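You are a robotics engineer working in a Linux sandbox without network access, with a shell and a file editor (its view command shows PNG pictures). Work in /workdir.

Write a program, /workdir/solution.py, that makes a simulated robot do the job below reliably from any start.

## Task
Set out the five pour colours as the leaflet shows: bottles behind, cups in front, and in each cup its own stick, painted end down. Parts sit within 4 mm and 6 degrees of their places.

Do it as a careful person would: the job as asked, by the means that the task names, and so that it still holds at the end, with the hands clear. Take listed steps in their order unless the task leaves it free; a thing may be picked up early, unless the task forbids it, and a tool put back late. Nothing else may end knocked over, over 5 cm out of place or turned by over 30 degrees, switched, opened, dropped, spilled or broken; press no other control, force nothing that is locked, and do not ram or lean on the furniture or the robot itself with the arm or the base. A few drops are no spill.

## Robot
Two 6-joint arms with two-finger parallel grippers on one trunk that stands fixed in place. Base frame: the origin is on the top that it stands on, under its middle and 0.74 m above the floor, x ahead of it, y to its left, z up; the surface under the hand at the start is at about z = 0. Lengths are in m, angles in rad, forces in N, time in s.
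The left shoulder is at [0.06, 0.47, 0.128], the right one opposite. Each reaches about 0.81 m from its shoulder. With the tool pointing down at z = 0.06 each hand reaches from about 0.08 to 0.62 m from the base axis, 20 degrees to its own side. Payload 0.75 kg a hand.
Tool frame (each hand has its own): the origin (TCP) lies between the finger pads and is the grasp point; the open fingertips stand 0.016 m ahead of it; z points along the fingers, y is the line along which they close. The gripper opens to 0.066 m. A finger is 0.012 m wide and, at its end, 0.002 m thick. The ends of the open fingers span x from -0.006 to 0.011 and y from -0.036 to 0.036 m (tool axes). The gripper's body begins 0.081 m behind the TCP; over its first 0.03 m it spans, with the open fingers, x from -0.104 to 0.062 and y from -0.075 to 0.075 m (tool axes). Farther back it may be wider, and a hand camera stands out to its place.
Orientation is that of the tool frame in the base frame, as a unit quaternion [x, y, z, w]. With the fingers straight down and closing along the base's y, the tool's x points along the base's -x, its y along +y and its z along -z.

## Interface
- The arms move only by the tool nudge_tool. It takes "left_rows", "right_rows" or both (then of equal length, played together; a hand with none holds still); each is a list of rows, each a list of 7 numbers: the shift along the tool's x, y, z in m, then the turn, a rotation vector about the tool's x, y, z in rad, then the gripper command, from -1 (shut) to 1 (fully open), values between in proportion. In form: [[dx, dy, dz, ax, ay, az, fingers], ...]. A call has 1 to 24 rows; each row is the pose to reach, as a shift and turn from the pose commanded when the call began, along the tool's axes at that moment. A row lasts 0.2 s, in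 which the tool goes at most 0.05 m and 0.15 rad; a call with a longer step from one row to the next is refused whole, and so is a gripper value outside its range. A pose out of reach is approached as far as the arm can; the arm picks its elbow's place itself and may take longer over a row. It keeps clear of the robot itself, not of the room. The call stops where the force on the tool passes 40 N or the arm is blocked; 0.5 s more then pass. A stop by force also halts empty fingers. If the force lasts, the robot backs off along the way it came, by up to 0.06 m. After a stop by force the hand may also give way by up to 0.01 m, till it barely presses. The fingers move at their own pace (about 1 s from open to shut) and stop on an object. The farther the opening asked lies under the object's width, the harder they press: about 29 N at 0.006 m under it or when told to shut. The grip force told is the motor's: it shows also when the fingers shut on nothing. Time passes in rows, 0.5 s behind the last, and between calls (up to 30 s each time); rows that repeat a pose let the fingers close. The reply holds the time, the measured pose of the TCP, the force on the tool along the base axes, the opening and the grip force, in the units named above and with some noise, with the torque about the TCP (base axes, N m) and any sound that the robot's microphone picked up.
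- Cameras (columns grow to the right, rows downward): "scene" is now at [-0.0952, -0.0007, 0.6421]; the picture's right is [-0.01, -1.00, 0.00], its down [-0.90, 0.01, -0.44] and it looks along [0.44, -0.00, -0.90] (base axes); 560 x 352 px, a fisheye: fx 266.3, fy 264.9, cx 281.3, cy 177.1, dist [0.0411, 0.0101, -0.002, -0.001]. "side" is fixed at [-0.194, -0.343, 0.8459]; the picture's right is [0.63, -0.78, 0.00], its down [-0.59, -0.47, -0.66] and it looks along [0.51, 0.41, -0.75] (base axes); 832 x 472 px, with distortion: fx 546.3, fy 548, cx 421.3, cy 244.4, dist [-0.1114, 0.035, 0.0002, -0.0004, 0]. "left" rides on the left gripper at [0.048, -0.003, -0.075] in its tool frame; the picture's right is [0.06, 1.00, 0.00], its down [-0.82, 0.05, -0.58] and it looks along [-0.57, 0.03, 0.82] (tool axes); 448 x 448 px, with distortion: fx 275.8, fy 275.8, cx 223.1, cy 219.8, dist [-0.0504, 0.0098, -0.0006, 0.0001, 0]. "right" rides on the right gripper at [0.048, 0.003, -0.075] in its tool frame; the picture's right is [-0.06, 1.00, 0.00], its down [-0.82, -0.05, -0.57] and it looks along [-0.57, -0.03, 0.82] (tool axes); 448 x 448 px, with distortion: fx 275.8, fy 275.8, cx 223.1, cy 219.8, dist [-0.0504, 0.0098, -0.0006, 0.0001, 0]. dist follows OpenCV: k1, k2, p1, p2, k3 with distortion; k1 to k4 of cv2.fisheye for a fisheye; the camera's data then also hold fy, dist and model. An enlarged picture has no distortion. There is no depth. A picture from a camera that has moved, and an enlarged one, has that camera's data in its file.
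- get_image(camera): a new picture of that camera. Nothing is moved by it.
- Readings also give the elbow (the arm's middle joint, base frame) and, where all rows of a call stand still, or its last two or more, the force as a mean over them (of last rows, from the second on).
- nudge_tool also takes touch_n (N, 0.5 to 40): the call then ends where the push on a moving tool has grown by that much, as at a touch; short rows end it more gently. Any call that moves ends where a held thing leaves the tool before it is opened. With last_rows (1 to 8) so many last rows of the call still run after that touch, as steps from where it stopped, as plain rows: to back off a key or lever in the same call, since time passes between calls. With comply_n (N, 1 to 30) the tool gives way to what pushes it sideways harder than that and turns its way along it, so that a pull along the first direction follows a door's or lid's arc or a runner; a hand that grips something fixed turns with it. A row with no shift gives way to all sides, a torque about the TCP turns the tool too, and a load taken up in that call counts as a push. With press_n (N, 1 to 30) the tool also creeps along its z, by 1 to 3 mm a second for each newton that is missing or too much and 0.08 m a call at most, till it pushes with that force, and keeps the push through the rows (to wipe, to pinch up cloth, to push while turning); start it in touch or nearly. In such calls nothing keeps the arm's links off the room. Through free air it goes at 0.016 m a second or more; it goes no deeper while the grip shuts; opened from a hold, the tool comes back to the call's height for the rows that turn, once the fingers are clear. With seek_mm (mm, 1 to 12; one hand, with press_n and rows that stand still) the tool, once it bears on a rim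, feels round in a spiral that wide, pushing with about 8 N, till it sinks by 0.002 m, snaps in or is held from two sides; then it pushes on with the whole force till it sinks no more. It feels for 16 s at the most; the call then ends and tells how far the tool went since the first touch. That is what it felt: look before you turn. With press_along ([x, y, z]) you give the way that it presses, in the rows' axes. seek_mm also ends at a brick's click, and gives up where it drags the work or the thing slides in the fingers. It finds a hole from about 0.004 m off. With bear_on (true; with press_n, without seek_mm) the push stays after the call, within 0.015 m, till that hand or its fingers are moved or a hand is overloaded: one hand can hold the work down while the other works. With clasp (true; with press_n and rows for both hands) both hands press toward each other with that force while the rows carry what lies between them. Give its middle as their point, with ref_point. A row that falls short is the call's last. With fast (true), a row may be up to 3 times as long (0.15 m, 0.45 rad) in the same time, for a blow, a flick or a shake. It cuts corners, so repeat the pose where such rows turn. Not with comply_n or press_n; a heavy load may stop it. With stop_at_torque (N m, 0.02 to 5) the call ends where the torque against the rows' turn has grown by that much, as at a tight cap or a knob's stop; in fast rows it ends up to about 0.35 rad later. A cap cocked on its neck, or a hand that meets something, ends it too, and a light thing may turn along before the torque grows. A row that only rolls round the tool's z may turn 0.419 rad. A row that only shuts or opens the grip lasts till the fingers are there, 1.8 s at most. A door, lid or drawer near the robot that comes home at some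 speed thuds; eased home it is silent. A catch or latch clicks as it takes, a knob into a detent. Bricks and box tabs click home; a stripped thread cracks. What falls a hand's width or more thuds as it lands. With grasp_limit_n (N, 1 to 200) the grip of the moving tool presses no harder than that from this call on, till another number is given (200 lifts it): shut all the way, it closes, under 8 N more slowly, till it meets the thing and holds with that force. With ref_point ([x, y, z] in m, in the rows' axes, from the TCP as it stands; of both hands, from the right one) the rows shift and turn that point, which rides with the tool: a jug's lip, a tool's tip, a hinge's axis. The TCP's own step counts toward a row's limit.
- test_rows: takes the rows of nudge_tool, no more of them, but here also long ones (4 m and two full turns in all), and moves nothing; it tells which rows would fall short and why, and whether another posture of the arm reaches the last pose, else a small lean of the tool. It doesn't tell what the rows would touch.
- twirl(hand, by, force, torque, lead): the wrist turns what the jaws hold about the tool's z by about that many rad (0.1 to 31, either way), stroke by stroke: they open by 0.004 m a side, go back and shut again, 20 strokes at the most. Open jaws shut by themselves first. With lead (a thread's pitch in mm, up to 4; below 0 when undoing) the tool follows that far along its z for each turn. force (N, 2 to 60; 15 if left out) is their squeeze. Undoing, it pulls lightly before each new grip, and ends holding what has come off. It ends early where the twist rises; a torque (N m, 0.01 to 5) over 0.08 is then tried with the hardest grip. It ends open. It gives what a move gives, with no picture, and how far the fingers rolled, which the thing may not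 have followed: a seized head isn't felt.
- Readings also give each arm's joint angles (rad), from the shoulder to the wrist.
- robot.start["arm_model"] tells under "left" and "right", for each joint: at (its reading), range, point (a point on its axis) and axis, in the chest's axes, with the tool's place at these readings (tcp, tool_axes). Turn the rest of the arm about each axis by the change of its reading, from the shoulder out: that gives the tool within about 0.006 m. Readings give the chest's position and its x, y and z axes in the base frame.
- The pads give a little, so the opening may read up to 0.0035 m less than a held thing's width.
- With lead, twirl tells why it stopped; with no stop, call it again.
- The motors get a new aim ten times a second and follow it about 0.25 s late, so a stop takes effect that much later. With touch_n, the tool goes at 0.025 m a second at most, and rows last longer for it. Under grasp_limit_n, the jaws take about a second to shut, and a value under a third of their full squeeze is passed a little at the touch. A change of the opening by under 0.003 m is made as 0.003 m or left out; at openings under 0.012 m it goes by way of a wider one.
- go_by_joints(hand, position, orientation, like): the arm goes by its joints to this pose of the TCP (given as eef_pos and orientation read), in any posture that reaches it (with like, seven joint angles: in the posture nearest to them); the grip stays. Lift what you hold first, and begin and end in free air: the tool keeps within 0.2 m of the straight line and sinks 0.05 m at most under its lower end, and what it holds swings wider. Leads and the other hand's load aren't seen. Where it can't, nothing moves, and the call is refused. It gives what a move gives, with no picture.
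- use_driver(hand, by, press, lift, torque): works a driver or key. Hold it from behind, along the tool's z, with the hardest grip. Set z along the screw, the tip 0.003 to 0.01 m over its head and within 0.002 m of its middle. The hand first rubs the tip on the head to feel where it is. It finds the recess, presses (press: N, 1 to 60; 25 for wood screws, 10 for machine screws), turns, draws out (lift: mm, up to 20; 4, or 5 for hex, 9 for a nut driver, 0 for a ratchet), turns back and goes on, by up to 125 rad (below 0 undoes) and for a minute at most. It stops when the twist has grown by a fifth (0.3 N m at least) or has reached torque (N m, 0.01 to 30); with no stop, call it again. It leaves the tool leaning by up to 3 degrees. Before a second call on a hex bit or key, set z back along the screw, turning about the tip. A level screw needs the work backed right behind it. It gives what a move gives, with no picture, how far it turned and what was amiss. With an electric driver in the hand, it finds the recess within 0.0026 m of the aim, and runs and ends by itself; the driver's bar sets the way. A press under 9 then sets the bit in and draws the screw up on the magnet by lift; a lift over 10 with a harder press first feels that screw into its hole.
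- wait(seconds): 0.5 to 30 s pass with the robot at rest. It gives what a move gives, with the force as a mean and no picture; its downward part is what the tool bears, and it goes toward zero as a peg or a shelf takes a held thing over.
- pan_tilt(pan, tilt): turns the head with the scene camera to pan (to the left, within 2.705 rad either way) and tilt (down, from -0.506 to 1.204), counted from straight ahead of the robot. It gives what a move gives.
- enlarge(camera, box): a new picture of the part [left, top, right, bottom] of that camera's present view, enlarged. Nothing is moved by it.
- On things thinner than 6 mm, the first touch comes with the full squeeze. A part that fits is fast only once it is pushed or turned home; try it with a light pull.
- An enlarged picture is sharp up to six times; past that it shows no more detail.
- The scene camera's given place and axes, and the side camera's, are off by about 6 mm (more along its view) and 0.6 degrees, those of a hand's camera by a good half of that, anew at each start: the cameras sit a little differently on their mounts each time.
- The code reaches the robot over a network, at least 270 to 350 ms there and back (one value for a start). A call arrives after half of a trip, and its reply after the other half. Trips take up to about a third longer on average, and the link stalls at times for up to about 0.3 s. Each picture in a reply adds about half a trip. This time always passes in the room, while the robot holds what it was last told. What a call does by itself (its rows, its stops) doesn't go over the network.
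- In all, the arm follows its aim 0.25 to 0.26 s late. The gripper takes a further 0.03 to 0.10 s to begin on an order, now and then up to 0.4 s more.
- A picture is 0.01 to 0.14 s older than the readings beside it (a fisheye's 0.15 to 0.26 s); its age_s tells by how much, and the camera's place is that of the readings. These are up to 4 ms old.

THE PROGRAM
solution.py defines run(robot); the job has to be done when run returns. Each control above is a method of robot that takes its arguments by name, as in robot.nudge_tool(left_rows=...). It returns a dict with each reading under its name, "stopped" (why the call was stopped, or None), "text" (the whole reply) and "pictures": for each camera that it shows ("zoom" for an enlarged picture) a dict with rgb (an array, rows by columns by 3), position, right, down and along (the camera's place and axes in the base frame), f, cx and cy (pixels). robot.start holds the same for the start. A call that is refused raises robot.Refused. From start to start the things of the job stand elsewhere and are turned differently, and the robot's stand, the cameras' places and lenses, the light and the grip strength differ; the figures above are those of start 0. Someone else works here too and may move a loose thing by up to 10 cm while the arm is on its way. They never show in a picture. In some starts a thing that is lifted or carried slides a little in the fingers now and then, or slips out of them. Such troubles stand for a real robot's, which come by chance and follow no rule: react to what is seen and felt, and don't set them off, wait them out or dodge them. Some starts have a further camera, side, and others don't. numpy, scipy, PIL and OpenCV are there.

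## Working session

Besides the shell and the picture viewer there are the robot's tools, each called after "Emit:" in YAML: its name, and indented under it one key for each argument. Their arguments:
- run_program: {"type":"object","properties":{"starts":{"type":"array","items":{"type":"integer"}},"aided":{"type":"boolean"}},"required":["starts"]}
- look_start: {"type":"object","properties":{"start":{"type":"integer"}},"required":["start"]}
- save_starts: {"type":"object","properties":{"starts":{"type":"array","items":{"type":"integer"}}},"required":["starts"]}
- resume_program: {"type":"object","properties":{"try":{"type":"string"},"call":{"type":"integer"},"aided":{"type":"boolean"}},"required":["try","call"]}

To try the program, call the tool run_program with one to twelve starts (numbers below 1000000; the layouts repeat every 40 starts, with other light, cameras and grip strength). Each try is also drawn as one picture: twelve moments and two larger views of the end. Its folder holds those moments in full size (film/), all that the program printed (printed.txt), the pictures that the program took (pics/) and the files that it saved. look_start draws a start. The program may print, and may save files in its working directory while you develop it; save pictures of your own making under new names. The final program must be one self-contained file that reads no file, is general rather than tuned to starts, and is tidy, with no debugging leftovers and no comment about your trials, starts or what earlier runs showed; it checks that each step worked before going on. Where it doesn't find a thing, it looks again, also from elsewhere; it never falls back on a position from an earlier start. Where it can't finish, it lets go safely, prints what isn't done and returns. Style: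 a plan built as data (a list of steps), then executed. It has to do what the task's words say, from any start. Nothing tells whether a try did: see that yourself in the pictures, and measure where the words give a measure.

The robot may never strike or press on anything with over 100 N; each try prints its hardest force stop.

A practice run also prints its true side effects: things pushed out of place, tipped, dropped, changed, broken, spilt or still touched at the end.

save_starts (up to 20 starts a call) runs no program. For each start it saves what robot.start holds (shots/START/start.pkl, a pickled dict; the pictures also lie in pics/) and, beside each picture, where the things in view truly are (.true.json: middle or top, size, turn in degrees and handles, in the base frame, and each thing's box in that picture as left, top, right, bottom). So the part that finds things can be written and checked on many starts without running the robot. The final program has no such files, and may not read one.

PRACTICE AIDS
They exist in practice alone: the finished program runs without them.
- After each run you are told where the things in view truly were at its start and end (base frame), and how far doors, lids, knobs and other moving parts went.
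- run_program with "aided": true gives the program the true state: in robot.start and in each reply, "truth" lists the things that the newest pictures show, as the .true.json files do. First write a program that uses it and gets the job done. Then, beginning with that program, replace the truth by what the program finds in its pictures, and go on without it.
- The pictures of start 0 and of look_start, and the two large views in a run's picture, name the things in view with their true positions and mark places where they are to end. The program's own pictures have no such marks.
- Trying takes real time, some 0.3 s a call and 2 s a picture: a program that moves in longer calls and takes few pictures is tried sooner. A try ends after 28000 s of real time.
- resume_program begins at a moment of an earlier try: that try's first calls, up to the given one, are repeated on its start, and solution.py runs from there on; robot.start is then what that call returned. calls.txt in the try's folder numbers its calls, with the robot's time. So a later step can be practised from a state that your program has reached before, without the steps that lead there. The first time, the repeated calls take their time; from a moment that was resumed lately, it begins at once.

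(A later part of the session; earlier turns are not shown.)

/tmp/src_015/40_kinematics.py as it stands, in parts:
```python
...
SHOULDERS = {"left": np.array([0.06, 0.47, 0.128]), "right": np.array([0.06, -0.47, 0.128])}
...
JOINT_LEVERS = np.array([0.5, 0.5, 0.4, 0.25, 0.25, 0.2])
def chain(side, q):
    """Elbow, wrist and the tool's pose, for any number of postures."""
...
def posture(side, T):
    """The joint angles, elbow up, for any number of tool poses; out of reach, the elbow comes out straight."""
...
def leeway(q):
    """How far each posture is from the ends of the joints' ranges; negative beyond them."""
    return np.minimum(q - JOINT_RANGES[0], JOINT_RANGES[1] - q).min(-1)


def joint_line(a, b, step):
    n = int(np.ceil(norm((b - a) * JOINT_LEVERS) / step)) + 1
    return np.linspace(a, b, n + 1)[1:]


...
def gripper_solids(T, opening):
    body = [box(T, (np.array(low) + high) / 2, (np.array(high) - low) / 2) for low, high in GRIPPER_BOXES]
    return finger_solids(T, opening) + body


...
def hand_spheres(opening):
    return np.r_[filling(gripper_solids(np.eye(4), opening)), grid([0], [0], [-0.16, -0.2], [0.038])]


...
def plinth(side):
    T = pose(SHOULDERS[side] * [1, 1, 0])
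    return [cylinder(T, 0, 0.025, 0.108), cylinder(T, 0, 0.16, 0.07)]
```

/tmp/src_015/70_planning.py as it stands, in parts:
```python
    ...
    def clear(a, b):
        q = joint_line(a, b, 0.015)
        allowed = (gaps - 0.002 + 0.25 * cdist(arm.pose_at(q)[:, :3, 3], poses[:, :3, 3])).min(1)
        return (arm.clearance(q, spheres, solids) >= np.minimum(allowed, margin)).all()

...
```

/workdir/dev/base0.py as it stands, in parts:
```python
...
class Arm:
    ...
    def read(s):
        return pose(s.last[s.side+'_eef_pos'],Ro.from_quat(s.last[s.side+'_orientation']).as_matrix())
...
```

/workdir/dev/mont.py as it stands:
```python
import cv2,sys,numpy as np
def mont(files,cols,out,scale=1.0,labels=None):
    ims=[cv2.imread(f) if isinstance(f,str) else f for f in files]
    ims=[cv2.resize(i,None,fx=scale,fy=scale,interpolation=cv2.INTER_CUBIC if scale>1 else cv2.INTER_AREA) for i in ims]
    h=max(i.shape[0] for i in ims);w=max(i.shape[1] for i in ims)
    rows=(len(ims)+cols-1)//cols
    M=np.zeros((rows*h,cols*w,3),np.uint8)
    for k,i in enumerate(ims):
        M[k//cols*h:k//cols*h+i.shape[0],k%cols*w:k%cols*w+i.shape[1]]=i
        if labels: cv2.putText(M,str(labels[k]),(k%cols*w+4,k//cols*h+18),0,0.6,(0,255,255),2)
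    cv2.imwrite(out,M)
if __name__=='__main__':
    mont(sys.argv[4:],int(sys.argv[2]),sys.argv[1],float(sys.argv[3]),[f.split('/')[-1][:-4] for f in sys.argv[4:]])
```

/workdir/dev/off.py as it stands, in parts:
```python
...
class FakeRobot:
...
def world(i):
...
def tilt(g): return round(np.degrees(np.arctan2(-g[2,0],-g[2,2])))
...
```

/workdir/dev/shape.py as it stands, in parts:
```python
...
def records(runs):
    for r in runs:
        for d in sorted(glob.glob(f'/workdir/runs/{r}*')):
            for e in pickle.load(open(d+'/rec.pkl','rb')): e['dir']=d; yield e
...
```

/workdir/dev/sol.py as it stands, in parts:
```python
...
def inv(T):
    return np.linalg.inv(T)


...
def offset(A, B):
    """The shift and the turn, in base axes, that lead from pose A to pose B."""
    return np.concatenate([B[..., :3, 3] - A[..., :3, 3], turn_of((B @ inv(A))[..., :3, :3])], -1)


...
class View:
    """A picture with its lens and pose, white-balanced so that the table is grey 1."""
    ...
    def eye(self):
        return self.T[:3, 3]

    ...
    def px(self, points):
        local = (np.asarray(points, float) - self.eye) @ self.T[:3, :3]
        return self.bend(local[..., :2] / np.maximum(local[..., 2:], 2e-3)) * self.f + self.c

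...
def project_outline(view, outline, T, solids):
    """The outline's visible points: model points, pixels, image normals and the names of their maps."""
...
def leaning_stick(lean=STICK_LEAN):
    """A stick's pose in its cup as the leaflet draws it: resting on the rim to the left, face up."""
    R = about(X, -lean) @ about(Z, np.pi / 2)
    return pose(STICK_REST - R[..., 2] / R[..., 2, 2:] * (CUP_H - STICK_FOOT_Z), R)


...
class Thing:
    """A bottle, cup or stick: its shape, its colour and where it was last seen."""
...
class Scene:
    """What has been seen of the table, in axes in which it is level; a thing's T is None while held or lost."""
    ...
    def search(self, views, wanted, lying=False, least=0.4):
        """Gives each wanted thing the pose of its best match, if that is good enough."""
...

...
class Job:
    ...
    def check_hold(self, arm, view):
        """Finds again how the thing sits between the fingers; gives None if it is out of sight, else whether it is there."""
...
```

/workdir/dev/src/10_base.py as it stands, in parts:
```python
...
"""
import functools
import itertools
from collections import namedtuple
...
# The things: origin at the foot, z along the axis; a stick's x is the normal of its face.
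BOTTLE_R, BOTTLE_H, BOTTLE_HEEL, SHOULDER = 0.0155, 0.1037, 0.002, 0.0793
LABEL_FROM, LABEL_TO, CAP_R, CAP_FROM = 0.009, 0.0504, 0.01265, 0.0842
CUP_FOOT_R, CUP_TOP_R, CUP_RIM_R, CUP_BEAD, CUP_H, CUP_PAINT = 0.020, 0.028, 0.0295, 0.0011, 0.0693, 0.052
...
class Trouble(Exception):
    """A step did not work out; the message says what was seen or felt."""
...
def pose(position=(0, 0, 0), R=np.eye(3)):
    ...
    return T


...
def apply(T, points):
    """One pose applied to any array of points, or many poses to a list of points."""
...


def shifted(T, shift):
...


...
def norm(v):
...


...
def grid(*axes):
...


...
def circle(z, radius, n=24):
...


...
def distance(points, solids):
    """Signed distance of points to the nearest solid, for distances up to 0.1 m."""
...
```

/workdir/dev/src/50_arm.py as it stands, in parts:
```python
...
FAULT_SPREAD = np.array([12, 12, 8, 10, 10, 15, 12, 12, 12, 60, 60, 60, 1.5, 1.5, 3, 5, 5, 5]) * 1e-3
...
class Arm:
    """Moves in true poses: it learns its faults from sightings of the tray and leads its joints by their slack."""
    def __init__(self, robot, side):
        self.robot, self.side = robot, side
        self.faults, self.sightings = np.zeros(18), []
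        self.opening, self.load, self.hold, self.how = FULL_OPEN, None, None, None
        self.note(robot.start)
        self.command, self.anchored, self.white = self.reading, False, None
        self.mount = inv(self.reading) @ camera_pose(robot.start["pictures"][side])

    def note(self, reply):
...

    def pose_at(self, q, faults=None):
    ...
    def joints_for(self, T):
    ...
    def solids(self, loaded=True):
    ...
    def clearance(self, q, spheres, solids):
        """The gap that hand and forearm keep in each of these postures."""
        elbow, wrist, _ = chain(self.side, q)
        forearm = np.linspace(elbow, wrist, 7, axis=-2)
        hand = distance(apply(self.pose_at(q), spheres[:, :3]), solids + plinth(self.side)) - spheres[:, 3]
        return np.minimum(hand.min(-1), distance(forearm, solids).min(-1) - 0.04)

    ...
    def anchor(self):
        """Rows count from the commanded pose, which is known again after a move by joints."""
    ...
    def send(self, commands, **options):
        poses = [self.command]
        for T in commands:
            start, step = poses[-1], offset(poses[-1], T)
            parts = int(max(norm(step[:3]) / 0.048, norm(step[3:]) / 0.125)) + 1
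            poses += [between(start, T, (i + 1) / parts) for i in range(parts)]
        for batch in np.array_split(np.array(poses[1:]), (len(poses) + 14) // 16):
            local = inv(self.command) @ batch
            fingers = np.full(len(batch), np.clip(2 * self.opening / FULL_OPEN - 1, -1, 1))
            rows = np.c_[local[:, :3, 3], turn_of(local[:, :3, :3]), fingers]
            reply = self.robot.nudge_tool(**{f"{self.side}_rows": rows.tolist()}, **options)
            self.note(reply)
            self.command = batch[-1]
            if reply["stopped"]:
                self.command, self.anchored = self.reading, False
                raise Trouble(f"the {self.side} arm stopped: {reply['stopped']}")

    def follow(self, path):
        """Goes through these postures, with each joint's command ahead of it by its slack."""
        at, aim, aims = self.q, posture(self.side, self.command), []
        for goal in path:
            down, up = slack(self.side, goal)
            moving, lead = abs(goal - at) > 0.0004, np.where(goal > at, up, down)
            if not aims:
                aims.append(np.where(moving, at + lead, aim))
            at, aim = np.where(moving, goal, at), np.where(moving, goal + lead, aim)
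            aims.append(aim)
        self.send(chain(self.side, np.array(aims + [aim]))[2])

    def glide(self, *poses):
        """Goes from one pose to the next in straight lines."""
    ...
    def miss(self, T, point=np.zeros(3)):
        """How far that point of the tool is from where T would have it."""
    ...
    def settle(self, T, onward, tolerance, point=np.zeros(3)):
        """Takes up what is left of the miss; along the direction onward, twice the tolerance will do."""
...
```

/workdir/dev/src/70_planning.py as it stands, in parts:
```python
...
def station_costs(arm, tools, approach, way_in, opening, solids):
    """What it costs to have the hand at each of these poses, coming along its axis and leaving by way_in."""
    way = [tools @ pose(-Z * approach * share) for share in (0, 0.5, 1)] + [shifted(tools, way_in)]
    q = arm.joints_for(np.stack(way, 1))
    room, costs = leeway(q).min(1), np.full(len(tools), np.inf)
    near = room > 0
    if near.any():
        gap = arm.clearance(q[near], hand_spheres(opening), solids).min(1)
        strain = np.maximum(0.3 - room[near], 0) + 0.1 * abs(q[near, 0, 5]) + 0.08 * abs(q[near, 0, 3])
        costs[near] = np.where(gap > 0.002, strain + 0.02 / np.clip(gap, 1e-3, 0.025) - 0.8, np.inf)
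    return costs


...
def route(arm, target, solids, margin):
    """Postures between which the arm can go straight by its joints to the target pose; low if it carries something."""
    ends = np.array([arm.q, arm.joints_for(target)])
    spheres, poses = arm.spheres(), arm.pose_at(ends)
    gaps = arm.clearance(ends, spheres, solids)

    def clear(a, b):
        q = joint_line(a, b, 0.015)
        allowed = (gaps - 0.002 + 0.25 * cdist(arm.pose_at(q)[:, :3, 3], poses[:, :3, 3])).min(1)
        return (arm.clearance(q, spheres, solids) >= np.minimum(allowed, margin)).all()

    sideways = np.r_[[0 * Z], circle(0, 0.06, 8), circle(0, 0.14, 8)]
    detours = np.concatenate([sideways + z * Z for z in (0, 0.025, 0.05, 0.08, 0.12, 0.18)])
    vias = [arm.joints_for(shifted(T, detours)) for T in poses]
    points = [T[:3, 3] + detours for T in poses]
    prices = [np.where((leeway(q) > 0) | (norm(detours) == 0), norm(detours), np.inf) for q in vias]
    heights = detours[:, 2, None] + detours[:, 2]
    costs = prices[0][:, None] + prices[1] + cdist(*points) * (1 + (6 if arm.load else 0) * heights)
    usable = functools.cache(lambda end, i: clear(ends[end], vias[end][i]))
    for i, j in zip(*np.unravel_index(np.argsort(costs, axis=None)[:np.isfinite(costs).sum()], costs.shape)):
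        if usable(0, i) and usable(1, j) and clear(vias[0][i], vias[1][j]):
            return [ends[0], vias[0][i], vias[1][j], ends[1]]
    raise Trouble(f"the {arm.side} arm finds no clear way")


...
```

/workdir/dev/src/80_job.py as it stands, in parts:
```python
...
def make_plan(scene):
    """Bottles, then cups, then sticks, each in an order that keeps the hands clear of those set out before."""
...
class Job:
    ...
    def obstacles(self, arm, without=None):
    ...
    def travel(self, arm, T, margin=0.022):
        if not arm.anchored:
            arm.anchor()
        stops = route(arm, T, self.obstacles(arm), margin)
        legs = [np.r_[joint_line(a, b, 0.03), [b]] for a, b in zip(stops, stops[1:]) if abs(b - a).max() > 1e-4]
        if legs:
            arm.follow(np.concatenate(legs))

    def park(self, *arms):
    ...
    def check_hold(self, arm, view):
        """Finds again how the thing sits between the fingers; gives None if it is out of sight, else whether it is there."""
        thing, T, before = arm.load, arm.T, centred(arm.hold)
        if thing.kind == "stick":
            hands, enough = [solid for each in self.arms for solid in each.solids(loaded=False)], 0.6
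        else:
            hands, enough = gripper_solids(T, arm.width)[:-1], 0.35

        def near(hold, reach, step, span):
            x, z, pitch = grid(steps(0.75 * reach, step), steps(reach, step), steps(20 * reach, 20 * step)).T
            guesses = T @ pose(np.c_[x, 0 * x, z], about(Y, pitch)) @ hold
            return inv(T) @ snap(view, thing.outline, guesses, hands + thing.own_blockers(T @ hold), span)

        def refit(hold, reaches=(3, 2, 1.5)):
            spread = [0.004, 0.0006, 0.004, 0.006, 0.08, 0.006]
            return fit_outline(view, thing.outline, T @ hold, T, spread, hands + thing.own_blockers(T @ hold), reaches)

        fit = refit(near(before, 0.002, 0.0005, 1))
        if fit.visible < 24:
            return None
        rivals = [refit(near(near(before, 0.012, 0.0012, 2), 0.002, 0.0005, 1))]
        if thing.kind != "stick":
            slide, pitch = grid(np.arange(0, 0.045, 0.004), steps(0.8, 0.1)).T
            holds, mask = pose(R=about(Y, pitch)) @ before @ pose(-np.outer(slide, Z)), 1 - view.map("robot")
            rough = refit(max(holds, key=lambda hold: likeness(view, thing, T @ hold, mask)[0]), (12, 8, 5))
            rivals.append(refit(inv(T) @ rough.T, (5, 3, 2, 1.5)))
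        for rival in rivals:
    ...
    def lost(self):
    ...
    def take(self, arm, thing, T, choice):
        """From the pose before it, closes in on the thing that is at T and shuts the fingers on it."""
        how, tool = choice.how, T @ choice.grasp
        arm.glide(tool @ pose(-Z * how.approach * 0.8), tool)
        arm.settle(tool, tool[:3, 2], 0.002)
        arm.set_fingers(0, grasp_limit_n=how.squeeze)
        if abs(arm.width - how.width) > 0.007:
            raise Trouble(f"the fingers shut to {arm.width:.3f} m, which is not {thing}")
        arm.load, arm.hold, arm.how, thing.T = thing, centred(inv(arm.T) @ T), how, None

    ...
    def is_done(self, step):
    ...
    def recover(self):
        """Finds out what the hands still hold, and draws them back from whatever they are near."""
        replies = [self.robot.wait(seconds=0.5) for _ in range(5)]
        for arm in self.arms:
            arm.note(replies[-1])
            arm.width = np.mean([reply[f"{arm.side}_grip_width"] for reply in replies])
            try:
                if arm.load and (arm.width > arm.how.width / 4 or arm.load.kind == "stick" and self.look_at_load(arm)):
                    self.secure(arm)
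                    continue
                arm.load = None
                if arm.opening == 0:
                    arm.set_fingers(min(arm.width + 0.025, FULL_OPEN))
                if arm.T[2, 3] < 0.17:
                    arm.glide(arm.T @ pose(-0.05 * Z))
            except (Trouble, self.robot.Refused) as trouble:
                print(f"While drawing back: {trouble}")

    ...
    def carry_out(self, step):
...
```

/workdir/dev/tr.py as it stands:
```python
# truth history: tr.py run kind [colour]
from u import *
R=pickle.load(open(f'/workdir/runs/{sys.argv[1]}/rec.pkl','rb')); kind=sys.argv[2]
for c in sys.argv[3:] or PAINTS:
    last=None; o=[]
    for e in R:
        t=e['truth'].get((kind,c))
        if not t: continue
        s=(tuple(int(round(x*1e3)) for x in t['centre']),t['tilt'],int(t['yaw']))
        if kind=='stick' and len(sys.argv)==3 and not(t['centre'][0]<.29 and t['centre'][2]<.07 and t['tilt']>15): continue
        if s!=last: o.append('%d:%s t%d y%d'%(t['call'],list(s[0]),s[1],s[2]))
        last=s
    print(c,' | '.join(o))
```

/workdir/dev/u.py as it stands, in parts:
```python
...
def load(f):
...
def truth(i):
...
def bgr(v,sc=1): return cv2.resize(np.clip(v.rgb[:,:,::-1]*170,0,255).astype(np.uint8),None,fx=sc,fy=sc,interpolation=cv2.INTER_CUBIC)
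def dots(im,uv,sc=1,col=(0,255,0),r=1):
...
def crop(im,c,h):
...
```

```bash
cd /workdir; python3 dev/mont.py dev/m.png 3 0.45 runs/017_start22/fits/433_stick_gold.jpg runs/017_start22/fits/438_stick_gold.jpg runs/017_start22/fits/441_stick_gold.jpg; cat dev/hs.py; for r in runs/017_*; do grep -B2 "hold" $r/log.txt | grep "fit stick" | awk '{print int($4/$5+.5)}' ; done | sort -n | uniq -c | tr '\n' ';'
```

```text
# offline test of stick fits in head zooms: hs.py runs...
from shape import *
rng=np.random.default_rng(0)
from off import FakeRobot
job=Job.__new__(Job); arms=[Arm(FakeRobot(0),s) for s in ('left','right')]; job.arms=arms
_f=sol.fit_outline; F=[]
def f(*a,**k):
    r=_f(*a,**k); F.append(r); return r
sol.fit_outline=f
ims=[]
for e in records(sys.argv[1:]):
    if e['kind']!='zoom': continue
    hold=[i for i,a in enumerate(e['arms']) if a['load'] and a['load'][0]=='stick']
    if not hold: continue
    v=View(e['picture'],e['T'],e['white'])
    for a,d in zip(arms,e['arms']):
        a.q=d['q']; a.width=d['width']; a.load=Thing(*d['load']) if d['load'] else None; a.hold=d['hold']
        E=d['T']@inv(chain(a.side,a.q)[2]); a.faults=np.r_[np.zeros(12),offset(np.eye(4),inv(chain(a.side,a.q)[2])@d['T'])]
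    a=arms[hold[0]]; h0=a.hold; t=e['truth'][e['arms'][hold[0]]['load']]; out=[]
    for k in range(4):
        d=np.zeros(6) if k==0 else rng.uniform(-1,1,6)*[.003,0,.006,0,.12,0]
        a.hold=twist(d)@h0; F.clear(); ok=job.check_hold(a,v); b=max(F,key=lambda f:f.share)
        out.append('%s %d %.2f %s'%(int(ok),b.matched,b.share,(apply(a.T@a.hold,Z*.057)-apply(e['C'],t['centre']))*1e3+[1.2,0,0]))
        if k==0: ims.append(crop(dots(bgr(v,1.5),project_outline(v,a.load.outline,b.T,[])[1],1.5),v.px(apply(b.T,Z*.06))*1.5,150))
    print(e['dir'][-10:],e['picture']['call'],a.load.colour[:3],' | '.join(out))
mont(ims[:30],6,'/tmp/m.png')
      1 17;      1 18;      2 20;      1 21;      2 22;      3 23;      2 25;      2 26;      4 27;      1 28;      7 29;      5 30;      7 31;      5 32;      6 33;      7 34;      2 35;      1 36;      2 37;      3 38;      2 39;      1 40;      1 41;      1 42;      1 43;      9 44;     13 45;      4 46;      5 47;      5 48;      5 49;     13 50;      9 51;     13 52;     14 53;     27 54;     46 55;     33 56;     25 57;     19 58;     21 59;     14 60;     19 61;     19 62;     35 63;     12 64;     10 65;      1 67;      1 69;
```

View /workdir/dev/m.png

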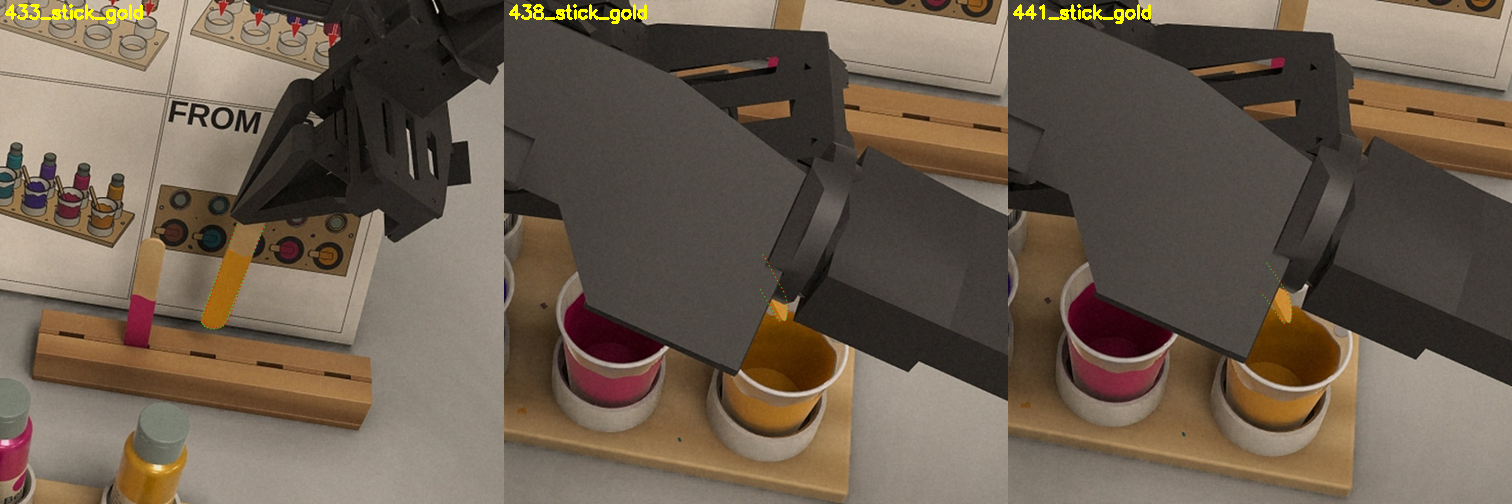

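```bash
cd /workdir/dev; python3 - <<'E'
import re
def sub(f,a,b,n=1):
    s=open('src/'+f).read(); assert s.count(a)>=1,(f,a); open('src/'+f,'w').write(s.replace(a,b) if n==0 else s.replace(a,b,n))
sub('10_base.py','import functools\nimport itertools','import heapq\nimport itertools')
sub('10_base.py','BOTTLE_R, BOTTLE_H, BOTTLE_HEEL, SHOULDER = 0.0155, 0.1037, 0.002, 0.0793','BOTTLE_R, BOTTLE_H, BOTTLE_HEEL, SHOULDER = 0.016, 0.104, 0.002, 0.0793')
sub('10_base.py','0.009, 0.0504, 0.01265, 0.0842','0.009, 0.0507, 0.013, 0.0842')
s=open('src/40_kinematics.py').read()
s+='''

def guard_gap(side, T):
    """How far the hand, at its reading T, is from where the robot stops it short of the arm's own plinth."""
    points = apply(T, [[0, -0.03, -0.05], [0, 0.03, -0.05], [0, 0, -0.15], [0, 0, -0.2]]) - SHOULDERS[side] * [1, 1, 0]
    points[..., 2] -= np.clip(points[..., 2], 0, 0.08)
    return norm(points).min(-1) - 0.142
'''
open('src/40_kinematics.py','w').write(s)
sub('50_arm.py','''        elbow, wrist, _ = chain(self.side, q)
        forearm = np.linspace(elbow, wrist, 7, axis=-2)
''','''        elbow, wrist, reading = chain(self.side, q)
        forearm = np.linspace(elbow, wrist, 7, axis=-2)
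''')
sub('50_arm.py','''        return np.minimum(hand.min(-1), distance(forearm, solids).min(-1) - 0.04)''',
'''        return np.min([hand.min(-1), distance(forearm, solids).min(-1) - 0.04, guard_gap(self.side, reading)], 0)''')
sub('50_arm.py','self.faults, self.sightings = np.zeros(18), []','self.faults, self.sightings, self.mishaps = np.zeros(18), [], []')
sub('50_arm.py','''            if reply["stopped"]:
                self.command, self.anchored = self.reading, False
                raise Trouble(f"the {self.side} arm stopped: {reply['stopped']}")
''','''            if reply["stopped"] or "out of reach" in reply["text"]:
                self.command, self.anchored = self.reading, False
                raise Trouble(f"the {self.side} arm stopped: {reply['stopped'] or 'the pose is out of its reach'}")
''')
sub('50_arm.py','''        at, aim, aims = self.q, posture(self.side, self.command), []
''','''        if not self.anchored:
            self.anchor()
        at, aim, aims = self.q, posture(self.side, self.command), []
''')
sub('50_arm.py','''        self.send(chain(self.side, np.array(aims + [aim]))[2])
''','''        self.send(chain(self.side, np.array(aims + [aim]))[2])
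        self.anchored = self.anchored and norm((self.q - path[-1]) * JOINT_LEVERS) < 0.008
''')
sub('70_planning.py','''        strain = np.maximum(0.3 - room[near], 0) + 0.1 * abs(q[near, 0, 5]) + 0.08 * abs(q[near, 0, 3])
''','''        strain = np.maximum(0.3 - room[near], 0) + 0.1 * abs(q[near, 0, 5]) + 0.08 * abs(q[near, 0, 3])
        strain += sum(0.5 * np.exp(-(norm((q[near] - mishap) * JOINT_LEVERS).min(1) / 0.06) ** 2) for mishap in arm.mishaps)
''')
s=open('src/70_planning.py').read()
a=s.index('    def clear(a, b):'); b=s.index('    raise Trouble(f"the {arm.side} arm finds no clear way")')
s=s[:a]+'''    def clear(q):
        allowed = (gaps - 0.002 + 0.25 * cdist(arm.pose_at(q)[:, :3, 3], poses[:, :3, 3])).min(1)
        return arm.clearance(q, spheres, solids) >= np.minimum(allowed, margin)

    sideways = np.r_[[0 * Z], circle(0, 0.06, 8), circle(0, 0.14, 8)]
    detours = np.concatenate([sideways + z * Z for z in (0, 0.025, 0.05, 0.08, 0.12, 0.18)])[1:]
    bends = grid([0], [-0.1, -0.25], [-0.1, 0, 0.15], [-0.3, 0, 0.3], [-0.3, 0], [0])
    vias = np.concatenate([np.r_[arm.joints_for(shifted(T, detours)), q + bends] for T, q in zip(poses, ends)])
    stops = np.r_[ends, vias[(leeway(vias) > 0) & clear(vias)]]
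    heights = np.maximum(arm.pose_at(stops)[:, 2, 3] - poses[:, 2, 3].min(), 0)
    costs = 0.02 + cdist(*[stops * JOINT_LEVERS] * 2) * (1 + (4 if arm.load else 0) * (heights[:, None] + heights))
    queue, reached = [(0.0, 0.0, [0])], set()
    while queue:
        _, cost, way = heapq.heappop(queue)
        if way[-1] in reached:
            continue
        leg = joint_line(*stops[([0] + way)[-2:]], 0.015)
        if clear(leg[len(leg) // 8::4]).all() and clear(leg).all():
            if way[-1] == 1:
                return stops[way]
            reached.add(way[-1])
            for stop, step in enumerate(costs[way[-1]]):
                heapq.heappush(queue, (cost + step + 1.2 * costs[stop, 1], cost + step, way + [stop]))
'''+s[b:]
open('src/70_planning.py','w').write(s)
sub('80_job.py','''        if not arm.anchored:
            arm.anchor()
        stops = route(arm, T, self.obstacles(arm), margin)
        legs = [np.r_[joint_line(a, b, 0.03), [b]] for a, b in zip(stops, stops[1:]) if abs(b - a).max() > 1e-4]
        if legs:
            arm.follow(np.concatenate(legs))
''','''        stops = route(arm, T, self.obstacles(arm), margin)
        arm.follow(np.concatenate([np.r_[joint_line(a, b, 0.03), [b]] for a, b in zip(stops, stops[1:])]))
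        if norm(arm.miss(T)) > 0.015:
            raise Trouble(f"the {arm.side} arm has not got to where it was sent")
''')
sub('80_job.py','''[solid for each in self.arms for solid in each.solids(loaded=False)], 0.6
        else:
            hands, enough = gripper_solids(T, arm.width)[:-1], 0.35
''','''[solid for each in self.arms for solid in each.solids(loaded=False)], 0.6, 40
        else:
            hands, enough, in_sight = gripper_solids(T, arm.width)[:-1], 0.35, 24
''')
sub('80_job.py','            hands, enough = [solid','            hands, enough, in_sight = [solid')
sub('80_job.py','if fit.visible < 24:','if fit.visible < in_sight:')
sub('80_job.py','''        arm.settle(tool, tool[:3, 2], 0.002)
''','''        arm.settle(tool, tool[:3, 2], 0.002)
        if norm(arm.miss(tool)) > 0.007:
            raise Trouble(f"the {arm.side} hand does not get to {thing}")
''')
sub('80_job.py','''            arm.note(replies[-1])
''','''            arm.note(replies[-1])
            arm.mishaps.append(arm.q)
''')
E
python3 build.py
cat > sim.py <<'E'
# kinematic dry run of the whole job on the saved layouts: sim.py first last [seed]
from off import *
import collections
rng=np.random.default_rng(0); ST=collections.Counter(); G={}
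def follow(s,path):
    path=np.array(path); job=G['job']
    if G.get('check',1):
        sol_=[x for x in job.obstacles(s,G.get('skip'))]
        gap=s.clearance(path,hand_spheres(max(s.opening,s.width)),sol_).min()
        if gap<-0.002: G['log'].append('GAP %.0f %s'%(gap*1e3,G['what']))
    G['way']+=norm(np.diff(np.r_[[s.q],path],axis=0)*JOINT_LEVERS).sum()
    if s.load: G['top']=max(G['top'],apply(s.pose_at(path)@s.hold,[[0,0,0]])[:,0,2].max())
    s.q=path[-1]+rng.normal(size=6)*.001
Arm.follow=follow; Arm.look=lambda s:None; Arm.learn=lambda s,*a:True
def fingers(s,o,**k): s.opening=o; s.width=o or G['width']
Arm.set_fingers=fingers
_take=Job.take
def take(s,arm,thing,T,c):
    G['width']=c.how.width; G['skip']=thing; _take(s,arm,thing,T,c); G['skip']=None
Job.take=take
Job.look_at_load=lambda s,a,v=None:True
Scene.review=lambda s,h:[]; Scene.measure=lambda s,v,t,T,r:T
Scene.measure_in_cup=lambda s,t:pose(s.things['cup',t.colour].T[:3,3])@leaning_stick()
def recover(s):
    for a in s.arms: a.mishaps.append(a.q)
Job.recover=recover
def locate(s):
    for t in s.lost(): t.T=G['T0'][t.kind,t.colour]
Job.locate=locate
_route=sol.route
def route(*a):
    t=time.time()
    try: r=_route(*a); ST['stops%d'%len(r)]+=1; return r
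    finally: G['rt'].append(time.time()-t)
sol.route=route
_t=Trouble.__init__
def ti(s,*a): _t(s,*a); G['log'].append('T:'+a[0]+' @'+G['what'])
Trouble.__init__=ti
sol.print=lambda *a:None
for n in('hand_over','put_aside'):
    def w(n=n,f=getattr(Job,n)):
        def g(s,*a): G['log'].append(n[:4]+':'+G['what']); return f(s,*a)
        return g
    setattr(Job,n,w())
_pick=Job.pick
def pick(s,t,c): G['picks'].append('%s%s%d'%(c.arm.side[0],t.kind[0],tilt(c.grasp))); _pick(s,t,c)
Job.pick=pick
def make(i,seed=0):
    global rng
    rng=np.random.default_rng(i*100+seed)
    sc,arms,shift=world(i); job=Job.__new__(Job); job.scene,job.arms,job.sought=sc,arms,[]
    job.head=sc.head=type('H',(),dict(zoom=lambda *a:None))()
    for a in arms:
        T=a.T; a.faults=rng.normal(size=18)*FAULT_SPREAD*np.r_[[.5]*9,[.9]*3,[.5]*6]; a.q=a.joints_for(T)
    G.update(job=job,log=[],rt=[],way=0,top=0,picks=[],what='',T0={k:t.T for k,t in sc.things.items()},skip=None); return job,shift
if __name__=='__main__':
  for i in range(int(sys.argv[1]),int(sys.argv[2])):
    job,shift=make(i,int(sys.argv[3]) if len(sys.argv)>3 else 0); t0=time.time(); plan=[s for s in make_plan(job.scene) if job.scene.things[s[:2]].T is not None and (s.kind!='stick' or job.scene.things['cup',s.colour].T is not None)]
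    job.sought=job.lost(); Job.locate=lambda s:[setattr(t,'T',G['T0'][t.kind,t.colour]) for t in s.lost()]
    for st in plan: G['what']=st.colour[:3]+st.kind[0]; job.carry_out(st)
    print(i,'%.2f'%shift,'undone',[s.colour+s.kind for s in plan if not job.is_done(s)],'t %.0f route %.0f max %.1f way %.1f top %.2f'%(time.time()-t0,sum(G['rt']),max(G['rt']),G['way'],G['top']),' '.join(G['picks']) if 'V' in os.environ else len(G['picks']),G['log'],flush=True)
  print(ST)
E
export OMP_NUM_THREADS=1 OPENBLAS_NUM_THREADS=1; (timeout 550 python3 sim.py 10 14 & timeout 550 python3 sim.py 18 22; wait) 2>&1 | cut -c1-400
```

```text
10 0.00 undone [] t 17 route 13 max 3.1 way 40.2 top 0.17 17 ['hand:vios']
18 0.00 undone [] t 18 route 15 max 3.5 way 38.9 top 0.15 16 ['hand:vios']
11 -0.10 undone [] t 19 route 15 max 2.0 way 43.0 top 0.17 17 ['hand:vios', 'hand:cops', 'hand:bers']
19 -0.10 undone [] t 24 route 19 max 3.1 way 43.2 top 0.19 17 ['hand:vios', 'hand:cops', 'hand:bers']
12 -0.10 undone [] t 30 route 22 max 4.5 way 46.6 top 0.18 18 ['hand:vios', 'hand:cops', 'hand:bers']
20 -0.10 undone [] t 25 route 19 max 3.0 way 43.5 top 0.19 17 ['hand:vios', 'hand:cops', 'hand:bers']
21 0.00 undone [] t 21 route 17 max 4.7 way 40.5 top 0.17 16 ['hand:vios']
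Counter({'stops3': 77, 'stops2': 55, 'stops4': 46, 'stops5': 10, 'stops6': 4, 'stops8': 1})
13 -0.05 undone [] t 33 route 28 max 5.3 way 41.7 top 0.18 17 ['hand:vios', 'hand:cops']
Counter({'stops3': 73, 'stops2': 65, 'stops4': 49, 'stops5': 15, 'stops6': 2})
```

```bash
cd /workdir/dev; export OMP_NUM_THREADS=1 OPENBLAS_NUM_THREADS=1; (timeout 570 python3 sim.py 0 20 1 > s1.txt & timeout 570 python3 sim.py 20 40 1 > s2.txt; wait) 2>&1; cat s1.txt s2.txt | cut -c1-260
```

```text
0 0.00 undone [] t 18 route 14 max 2.8 way 40.7 top 0.17 17 ['hand:vios']
1 0.00 undone [] t 19 route 16 max 6.4 way 39.1 top 0.17 16 ['hand:vios']
2 -0.10 undone [] t 23 route 18 max 3.8 way 42.8 top 0.19 17 ['hand:vios', 'hand:cops']
3 0.00 undone [] t 19 route 16 max 3.4 way 42.9 top 0.17 17 ['hand:vios']
4 0.00 undone [] t 20 route 17 max 4.6 way 41.4 top 0.17 16 ['hand:vios']
5 0.00 undone [] t 18 route 15 max 4.0 way 39.4 top 0.17 16 ['hand:vios']
6 -0.05 undone [] t 16 route 12 max 1.9 way 41.0 top 0.18 17 ['hand:vios', 'hand:cops']
7 -0.10 undone [] t 27 route 22 max 5.2 way 42.8 top 0.19 16 ['hand:vios', 'hand:cops', 'hand:bers']
8 -0.10 undone [] t 20 route 14 max 2.3 way 42.3 top 0.19 17 ['hand:vios', 'hand:cops', 'hand:bers']
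9 -0.10 undone [] t 22 route 17 max 2.7 way 43.2 top 0.17 17 ['hand:vios', 'hand:cops', 'hand:bers']
10 0.00 undone [] t 17 route 13 max 3.1 way 41.0 top 0.17 17 ['hand:vios']
11 -0.10 undone [] t 22 route 17 max 4.8 way 43.5 top 0.17 17 ['hand:vios', 'hand:cops', 'hand:bers']
12 -0.10 undone [] t 26 route 19 max 5.5 way 43.9 top 0.19 17 ['hand:vios', 'hand:cops', 'hand:bers']
13 -0.05 undone [] t 30 route 25 max 4.8 way 41.4 top 0.17 17 ['hand:vios', 'hand:cops']
14 -0.10 undone [] t 24 route 18 max 3.0 way 42.3 top 0.19 17 ['hand:vios', 'hand:cops', 'hand:bers']
15 0.00 undone [] t 31 route 27 max 8.0 way 39.2 top 0.18 16 ['hand:vios']
16 0.00 undone [] t 22 route 18 max 5.3 way 39.5 top 0.18 16 ['hand:vios']
17 -0.10 undone [] t 25 route 17 max 3.3 way 43.6 top 0.17 17 ['hand:vios', 'hand:cops', 'hand:bers']
18 0.00 undone [] t 20 route 16 max 4.3 way 40.9 top 0.18 17 ['hand:vios']
19 -0.10 undone [] t 23 route 18 max 3.8 way 45.1 top 0.19 18 ['hand:vios', 'hand:cops']
Counter({'stops3': 385, 'stops2': 283, 'stops4': 236, 'stops5': 62, 'stops6': 8, 'stops7': 4})
20 -0.10 undone [] t 20 route 15 max 3.2 way 42.2 top 0.19 17 ['hand:vios', 'hand:cops']
21 0.00 undone [] t 18 route 14 max 3.7 way 41.0 top 0.17 16 ['hand:vios']
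22 -0.05 undone [] t 20 route 15 max 3.1 way 41.3 top 0.19 17 ['hand:vios', 'hand:cops']
23 -0.10 undone [] t 25 route 20 max 4.4 way 43.6 top 0.21 17 ['hand:vios', 'hand:cops', 'hand:bers']
24 -0.10 undone [] t 25 route 21 max 5.0 way 42.0 top 0.19 16 ['hand:vios', 'hand:cops', 'hand:bers']
25 0.00 undone [] t 18 route 14 max 2.5 way 40.7 top 0.18 17 ['hand:vios', 'hand:cops']
26 -0.05 undone [] t 23 route 19 max 4.7 way 40.4 top 0.18 16 ['hand:vios', 'hand:cops']
27 -0.10 undone [] t 30 route 24 max 5.0 way 43.5 top 0.19 17 ['hand:vios', 'hand:cops', 'hand:bers']
28 -0.10 undone [] t 24 route 19 max 3.9 way 43.0 top 0.19 17 ['hand:vios', 'hand:cops', 'hand:bers']
29 -0.10 undone [] t 21 route 16 max 5.1 way 42.6 top 0.19 17 ['hand:vios', 'hand:cops', 'hand:bers']
30 -0.10 undone [] t 17 route 13 max 2.4 way 41.3 top 0.17 17 ['hand:vios', 'hand:cops']
31 -0.05 undone [] t 25 route 21 max 5.1 way 42.2 top 0.17 17 ['hand:vios', 'hand:cops']
32 0.00 undone [] t 19 route 16 max 3.4 way 40.4 top 0.18 17 ['hand:vios']
33 -0.05 undone [] t 23 route 18 max 4.0 way 40.7 top 0.18 17 ['hand:vios', 'hand:cops']
34 -0.10 undone [] t 27 route 21 max 3.2 way 42.0 top 0.16 17 ['hand:vios', 'hand:cops', 'hand:bers']
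35 0.00 undone [] t 27 route 23 max 6.3 way 39.4 top 0.18 16 ['hand:vios']
36 0.00 undone [] t 18 route 12 max 3.2 way 39.8 top 0.18 17 ['hand:vios']
37 0.00 undone [] t 21 route 14 max 2.8 way 39.5 top 0.18 16 ['hand:vios']
38 0.00 undone [] t 19 route 15 max 3.2 way 39.3 top 0.17 17 ['hand:vios']
39 0.00 undone [] t 25 route 21 max 6.0 way 38.3 top 0.18 17 ['hand:vios']
Counter({'stops3': 365, 'stops2': 307, 'stops4': 239, 'stops5': 60, 'stops6': 2, 'stops7': 1})
```

```bash
cd /workdir; grep -l "left the tool" runs/*/log.txt; python3 - <<'E'
import glob,re,numpy as np
for d in sorted(glob.glob('/workdir/runs/01[57]_*')):
    L=open(d+'/log.txt').read().split('\n'); o=[]
    for i,l in enumerate(L):
        m=re.search(r'hold True \[([^\]]*)\]',l)
        if m:
            v=np.array(m.group(1).split(),float)
            if np.linalg.norm(v[:3])>5: o.append('%s:%s %.0f/%.0f'%(l.split('/')[0],re.search(r'fit (\w+)',L[i-1]).group(1),np.linalg.norm(v[:3]),np.linalg.norm(v[3:])))
    print(d[-11:],' | '.join(o[:12]))
E
grep -B12 -A6 "left the tool" runs/015_start5/log.txt | head -40 | cut -c1-170
```

```text
runs/015_start5/log.txt
runs/017_start20/log.txt
/015_start1 538:stick_copper 6/10
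015_start13 118:bottle_teal 5/7 | 215:bottle_copper 15/7
/015_start4 161:bottle_teal 6/1 | 487:stick_violet 5/10
/015_start5 412:cup_copper 5/3 | 473:stick_teal 9/107 | 541:stick_violet 6/13
/015_start7 642:stick_gold 9/47
/015_start8 
017_start10 470:stick_gold 6/47
017_start11 365:stick_violet 9/46 | 431:stick_gold 6/29
017_start12 87:bottle_berry 5/53 | 409:stick_copper 9/8 | 413:stick_copper 7/11 | 467:stick_berry 7/44
017_start14 429:stick_gold 12/45 | 432:stick_gold 6/7
017_start15 369:stick_violet 5/5 | 439:stick_gold 9/35
017_start16 413:stick_gold 6/31
017_start17 373:stick_violet 6/10 | 412:stick_copper 6/8 | 443:stick_gold 8/48 | 474:stick_berry 7/38
017_start18 
017_start19 69:bottle_violet 26/18 | 159:bottle_gold 10/113 | 169:bottle_gold 19/226 | 203:bottle_copper 9/51 | 401:stick_violet 5/9 | 411:stick_violet 13/5 | 477:stick_gold 13/20 | 480:stick_gold 10/18
017_start20 65:bottle_violet 24/11 | 325:cup_gold 5/7 | 742:cup_gold 12/126 | 744:cup_gold 16/290 | 1015:cup_teal 18/269 | 1022:cup_teal 6/104 | 1214:stick_gold 8/29 | 1225:stick_gold 12/128
017_start21 213:cup_gold 7/7
017_start22 369:stick_violet 5/7
213/471s       glide r [ 0.9  1.2 -0.1  2.7 -1.4 -3.6] F [1.8 2.4 3.7] w 30.9
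214/473s    fingers right 48.0 0.2 [0.2 0.6 0.5]
215/477s       glide r [-0.6 -0.4  6.8 10.1 -5.8  1.3] F [ 0.9  1.3 -3.2] w 48.0
216/477s    fit bottle_gold 71 0.64 moved [ 0.2 -0.7  0.2  0.4 -2.7  0. ] err [-1.4 -0.8  0.2] tilt 0.2/0
216/477s STEP Step(kind='bottle', colour='copper', column=0) real 366
220/488s    travel right [ 243.6 -516.   284.5] miss [ 6.4 -1.  -4.5  3.  19.8 -0.7]
220/488s  PICK left the copper bottle tilt 30 cost 0.8 [ 182.7 -185.1    0. ] err [-1.2 -0.1  0. ] tilt 0.0/0
224/502s    travel left [ 177.4 -154.8  123.4] miss [  0.   -0.8   4.4 -10.    2.6   4.9]
226/506s       settle l [-0.8 -0.1  4.  -5.3  0.  -1.8] F [-1.8 11.2 -2.5] w 56.1
228/506s    fit bottle_copper 120 0.83 moved [ -0.2  -0.2   0.6 -11.9  -5.    0. ] err [-0.7  1.3  0.6] tilt 0.7/0
229/511s       enter l [ 0.4 -0.9 -2.  -3.7 -2.  -2.8] F [-2.  16.  -1.7] w 56.1
230/513s    fingers left 30.9 14.5 [-0.9  1.4  3. ]
231/516s REPLY nudge_tool STOPPED stopped in row 6 (left hand): the held thing left the tool; the commanded pose is now the measured one ["left joints allow a turn about 
231/516s TROUBLE the left arm stopped: stopped in row 6 (left hand): the held thing left the tool; the commanded pose is now the measured one
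236/522s TROUBLE the left arm is at the end of its reach
236/522s   RECOVERED ['the copper bottle', 'None']
236/522s  PLACE left the copper bottle [327.9 322.5  12. ]
241/540s    travel left [326.7 322.7 131.6] miss [ 1.8 -1.7 -0.3  1.1  8.  -2.9]
242/540s    fit bottle_copper 31 0.24 moved [-0.8  0.4  1.2  6.5 -5.1 -0.2] err [  7.  -14.6  27.5] tilt 2.5/26
242/540s    fit bottle_copper 33 0.28 moved [  0.5  -0.2   0.4 -14.   -1.9   0.6] err [  9.9 -18.   24.5] tilt 5.9/26
```

```bash
cd /workdir; python3 - <<'E'
import glob,re,numpy as np
for d in ['015_start13','015_start5','017_start19','017_start20','017_start12','017_start14']:
    L=open('runs/'+d+'/log.txt').read().split('\n')
    for i,l in enumerate(L[:760]):
        m=re.search(r'hold (True|False) \[([^\]]*)\]',l)
        if m:
            v=np.array(m.group(2).split(),float)
            if np.linalg.norm(v[:3])>7 or m.group(1)=='False':
                prev=[x.split()[1] for x in L[max(i-16,0):i] if x.split()[1] not in('fit','learn')]
                print(d,l.split('/')[0],m.group(1),re.search(r'fit (\w+)',L[i-1]).group(1),v,prev[-5:],L[i-1][L[i-1].find('err'):])
E
python3 dev/tr.py 017_start19 stick violet gold
```

```text
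015_start13 215 True bottle_copper [ 0.5 -0.3 14.7  5.  -5.1  0.1] ['settle', 'enter', 'fingers', 'glide', 'glide'] err [-1.4  0.3 -1.7] tilt 0.6/1
015_start13 470 False stick_gold [0. 0. 0. 0. 0. 0.] ['glide', 'glide', 'hold', 'PLACE', 'travel'] err [-25.7   2.9   4.2] tilt 30.4/25
015_start13 475 False stick_gold [0. 0. 0. 0. 0. 0.] ['hold', 'PLACE', 'travel', 'hold', 'settle'] err [-20.   -2.2  -7.4] tilt 27.5/25
015_start5 242 False bottle_copper [ 0.  0.  0. -0.  0.  0.] ['TROUBLE', 'TROUBLE', 'RECOVERED', 'PLACE', 'travel'] err [  9.9 -18.   24.5] tilt 5.9/26
015_start5 245 False bottle_copper [ 0.  0.  0. -0.  0.  0.] ['RECOVERED', 'PLACE', 'travel', 'hold', 'settle'] err [ 10.3 -21.6  27.6] tilt 12.0/30
015_start5 473 True stick_teal [ 7.500e+00  2.000e-01  4.100e+00 -1.000e-01  1.067e+02 -6.100e+00] ['travel', 'settle', 'enter', 'fingers', 'glide'] err [ 0.1 -0.3 -0.4] tilt 25.4/25
015_start5 502 False stick_teal [ 0.  0.  0. -0. -0. -0.] ['fingers', 'glide', 'hold', 'PLACE', 'travel'] err [-15.3  14.3  86.6] tilt 25.0/25
015_start5 506 False stick_teal [ 0.  0.  0. -0. -0. -0.] ['hold', 'PLACE', 'travel', 'hold', 'settle'] err [-16.2   4.3  64.3] tilt 26.2/25
017_start19 69 True bottle_violet [ 3.6 -4.2 25.7 16.6  3.9 -4.1] ['travel', 'glide', 'settle', 'fingers', 'glide'] err [-1.  -0.5  0.5] tilt 1.0/1
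017_start19 159 True bottle_gold [  -9.7    2.6    2.4  -26.8 -109.9   -2.3] ['fingers', 'glide', 'hold', 'PLACE', 'travel'] err [0.1 3.2 1.3] tilt 6.4/0
017_start19 169 True bottle_gold [ 17.4  -6.4  -0.3  77.7 212.5   2.1] ['glide', 'hold', 'settle', 'glide', 'TROUBLE'] err [-1.3 -0.7  0.4] tilt 11.7/12
017_start19 203 True bottle_copper [ 2.9 -1.7  8.7 22.9 45.1 -1.3] ['hold', 'settle', 'glide', 'glide', 'TROUBLE'] err [-0.9 -0.1  0.6] tilt 1.8/2
017_start19 371 False stick_violet [ 0.  0.  0. -0.  0. -0.] ['travel', 'glide', 'settle', 'fingers', 'glide'] err [ 12.6 -18.8  48. ] tilt 19.2/6
017_start19 377 False stick_violet [ 0.  0.  0. -0.  0. -0.] ['settle', 'fingers', 'glide', 'hold', 'TROUBLE'] err [ 13.4 -18.   47.6] tilt 17.9/6
017_start19 411 True stick_violet [  2.2  -0.6 -13.    3.9   0.9   3. ] ['settle', 'fingers', 'fingers', 'glide', 'travel'] err [-2.6  0.7  5.5] tilt 0.1/0
017_start19 477 True stick_gold [-3.1 -0.5 12.6  7.3 -5.5 17.6] ['fingers', 'glide', 'hold', 'PLACE', 'travel'] err [ 6.1 -2.1 -9.2] tilt 25.8/26
017_start19 480 True stick_gold [  0.5   0.9   9.8   0.2 -16.3   8. ] ['hold', 'PLACE', 'travel', 'hold', 'glide'] err [  8.3  -4.6 -17.4] tilt 25.5/26
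017_start20 65 True bottle_violet [ 3.5 -1.  23.5  9.7  4.5 -1.8] ['travel', 'glide', 'settle', 'fingers', 'glide'] err [-1.8 -0.6 -0.8] tilt 0.9/1
017_start12 409 True stick_copper [-6.   0.6  6.  -0.6  3.2 -7.2] ['settle', 'fingers', 'fingers', 'glide', 'travel'] err [ 1.9  0.7 -4.4] tilt 16.6/17
017_start12 413 True stick_copper [ 6.3 -1.  -3.1  2.4  4.7  9.3] ['glide', 'travel', 'hold', 'PLACE', 'travel'] err [-1.3 -1.   1. ] tilt 26.1/26
017_start12 467 True stick_berry [ -2.8  -3.5  -6.   22.2  35.4 -14.7] ['fingers', 'glide', 'hold', 'PLACE', 'travel'] erry 27 0.96 moved [ -1.5   0.    1.3  -3.9  13.1 -13.1] err [-2.5  1.4  6. ] tilt 27.8/27
017_start14 429 True stick_gold [  2.5   0.1 -12.1   4.   43.1  13.6] ['fingers', 'glide', 'hold', 'PLACE', 'travel'] err [-3.8  3.5  8.4] tilt 26.0/25
violet 8:[455, -223, 63] t3 y-90 | 371:[455, -216, 63] t6 y-90 | 397:[454, -215, 107] t6 y-88 | 401:[158, -58, 120] t1 y-67 | 411:[160, -56, 118] t0 y-68 | 414:[259, 72, 152] t26 y180 | 417:[261, 75, 144] t26 y-179 | 427:[260, 64, 68] t26 y-178
gold 8:[455, -143, 63] t3 y-90 | 473:[460, -143, 109] t3 y-87 | 476:[259, -86, 154] t26 y-179 | 477:[259, -85, 154] t26 y-179 | 479:[253, -81, 153] t26 y-178 | 482:[254, -78, 161] t26 y-179 | 485:[252, -80, 162] t26 y-179 | 496:[261, -99, 65] t31 y176
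```

```bash
cd /workdir/dev; cat > hs2.py <<'E'
# stick in hand: estimate against truth. hs2.py runs...
from shape import *
from off import FakeRobot
job=Job.__new__(Job); arms=[Arm(FakeRobot(0),s) for s in ('left','right')]; job.arms=arms
_f=sol.fit_outline; F=[]
def f(*a,**k):
    r=_f(*a,**k); F.append(r); return r
sol.fit_outline=f
out=[]; last={}
for e in records(sys.argv[1:]):
    if e['kind']!='zoom' or e['dir'].endswith('017_start20'): continue
    hold=[i for i,a in enumerate(e['arms']) if a['load'] and a['load'][0]=='stick']
    if not hold: continue
    v=View(e['picture'],e['T'],e['white'])
    for a,d in zip(arms,e['arms']):
        a.q=d['q']; a.width=d['width']; a.load=Thing(*d['load']) if d['load'] else None; a.hold=d['hold']
        a.faults=np.r_[np.zeros(12),offset(np.eye(4),inv(chain(a.side,a.q)[2])@d['T'])]
    a=arms[hold[-1] if len(hold)==1 else 0]; key=(e['dir'],a.side,a.load.colour); t=e['truth']['stick',a.load.colour]
    if t['call']!=e['picture']['call'] or t['centre'][2]<.07: continue
    a.hold=last.get(key,a.hold); h0=a.hold
    y=e['C'][1,3]; sh=round((e['tray'][1,3]-.15)/.05)*.05; C=e['tray']@inv(pose([.2965,.15+sh,0]))
    F.clear(); ok=job.check_hold(a,v); T=a.T@a.hold; last[key]=a.hold
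    err=(apply(T,Z*.057)-apply(C,t['centre']))@T[:3,:3]*1e3; e0=(apply(a.T@h0,Z*.057)-apply(C,t['centre']))@T[:3,:3]*1e3
    b=max(F,key=lambda f:f.share)
    im=crop(dots(bgr(v,1.3),project_outline(v,a.load.outline,T,[])[1],1.3),v.px(apply(T,Z*.06))*1.3,150)
    out.append((norm(err),'%s %d %s %s ok=%s %s before %s after %s'%(e['dir'][-7:],e['picture']['call'],a.side[0],a.load.colour[:3],ok,['%d/%d'%(f.matched,f.visible) for f in F],e0,err),im,ok))
print(len(out),np.percentile([o[0] for o in out],[50,75,90,97]),'none',sum(o[3] is None for o in out),'false',sum(o[3] is False for o in out))
out.sort(key=lambda o:-o[0])
for o in out[:12]: print(o[1])
mont([o[2] for o in out[:12]],6,'/workdir/dev/m.png')
E
python3 hs2.py 017
```

```text
207 [1.4 2.1 3.5 7.5] none 35 false 0
start19 486 r gol ok=True ['50/55', '53/57'] before [ -3.8   9.9 -16.1] after [ -3.6  10.5 -17.9]
start19 480 r gol ok=True ['42/52', '55/58'] before [-2.4  8.1 -8.3] after [ -3.2   9.  -17.9]
start19 483 r gol ok=True ['50/56', '50/56'] before [ -2.6   7.7 -18.2] after [ -3.    8.9 -16.1]
start19 477 r gol ok=True ['37/56', '41/50'] before [-2.3  1.1  2.2] after [-2.1  7.  -9.3]
start19 401 r vio ok=True ['35/57', '52/57'] before [ 3.5 -1.6 -3.3] after [ 3.  -3.  -8.4]
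start14 429 r gol ok=True ['42/51', '46/47'] before [ 1.4  0.3 -2.3] after [ 1.4 -3.1  8.5]
start19 411 l vio ok=None ['23/37'] before [-0.8 -4.1 -6.4] after [-0.8 -4.1 -6.4]
start11 361 l vio ok=True ['61/63', '61/63'] before [ 2.3  2.5 -2.4] after [ 2.2  2.5 -5.5]
start22 369 l vio ok=True ['47/50', '48/50'] before [-1.5 -1.9  1.4] after [-1.7  0.3  5.8]
start14 435 r gol ok=True ['47/47', '47/47'] before [0.6 0.3 3.6] after [ 0.5 -0.9  5.8]
start19 415 l vio ok=True ['42/52', '42/48'] before [-0.3 -2.8 -9.1] after [ 0.   0.7 -5.6]
start17 446 r gol ok=True ['46/46', '47/47'] before [ 0.4 -1.3  4.5] after [ 0.4 -0.8  5.5]
```

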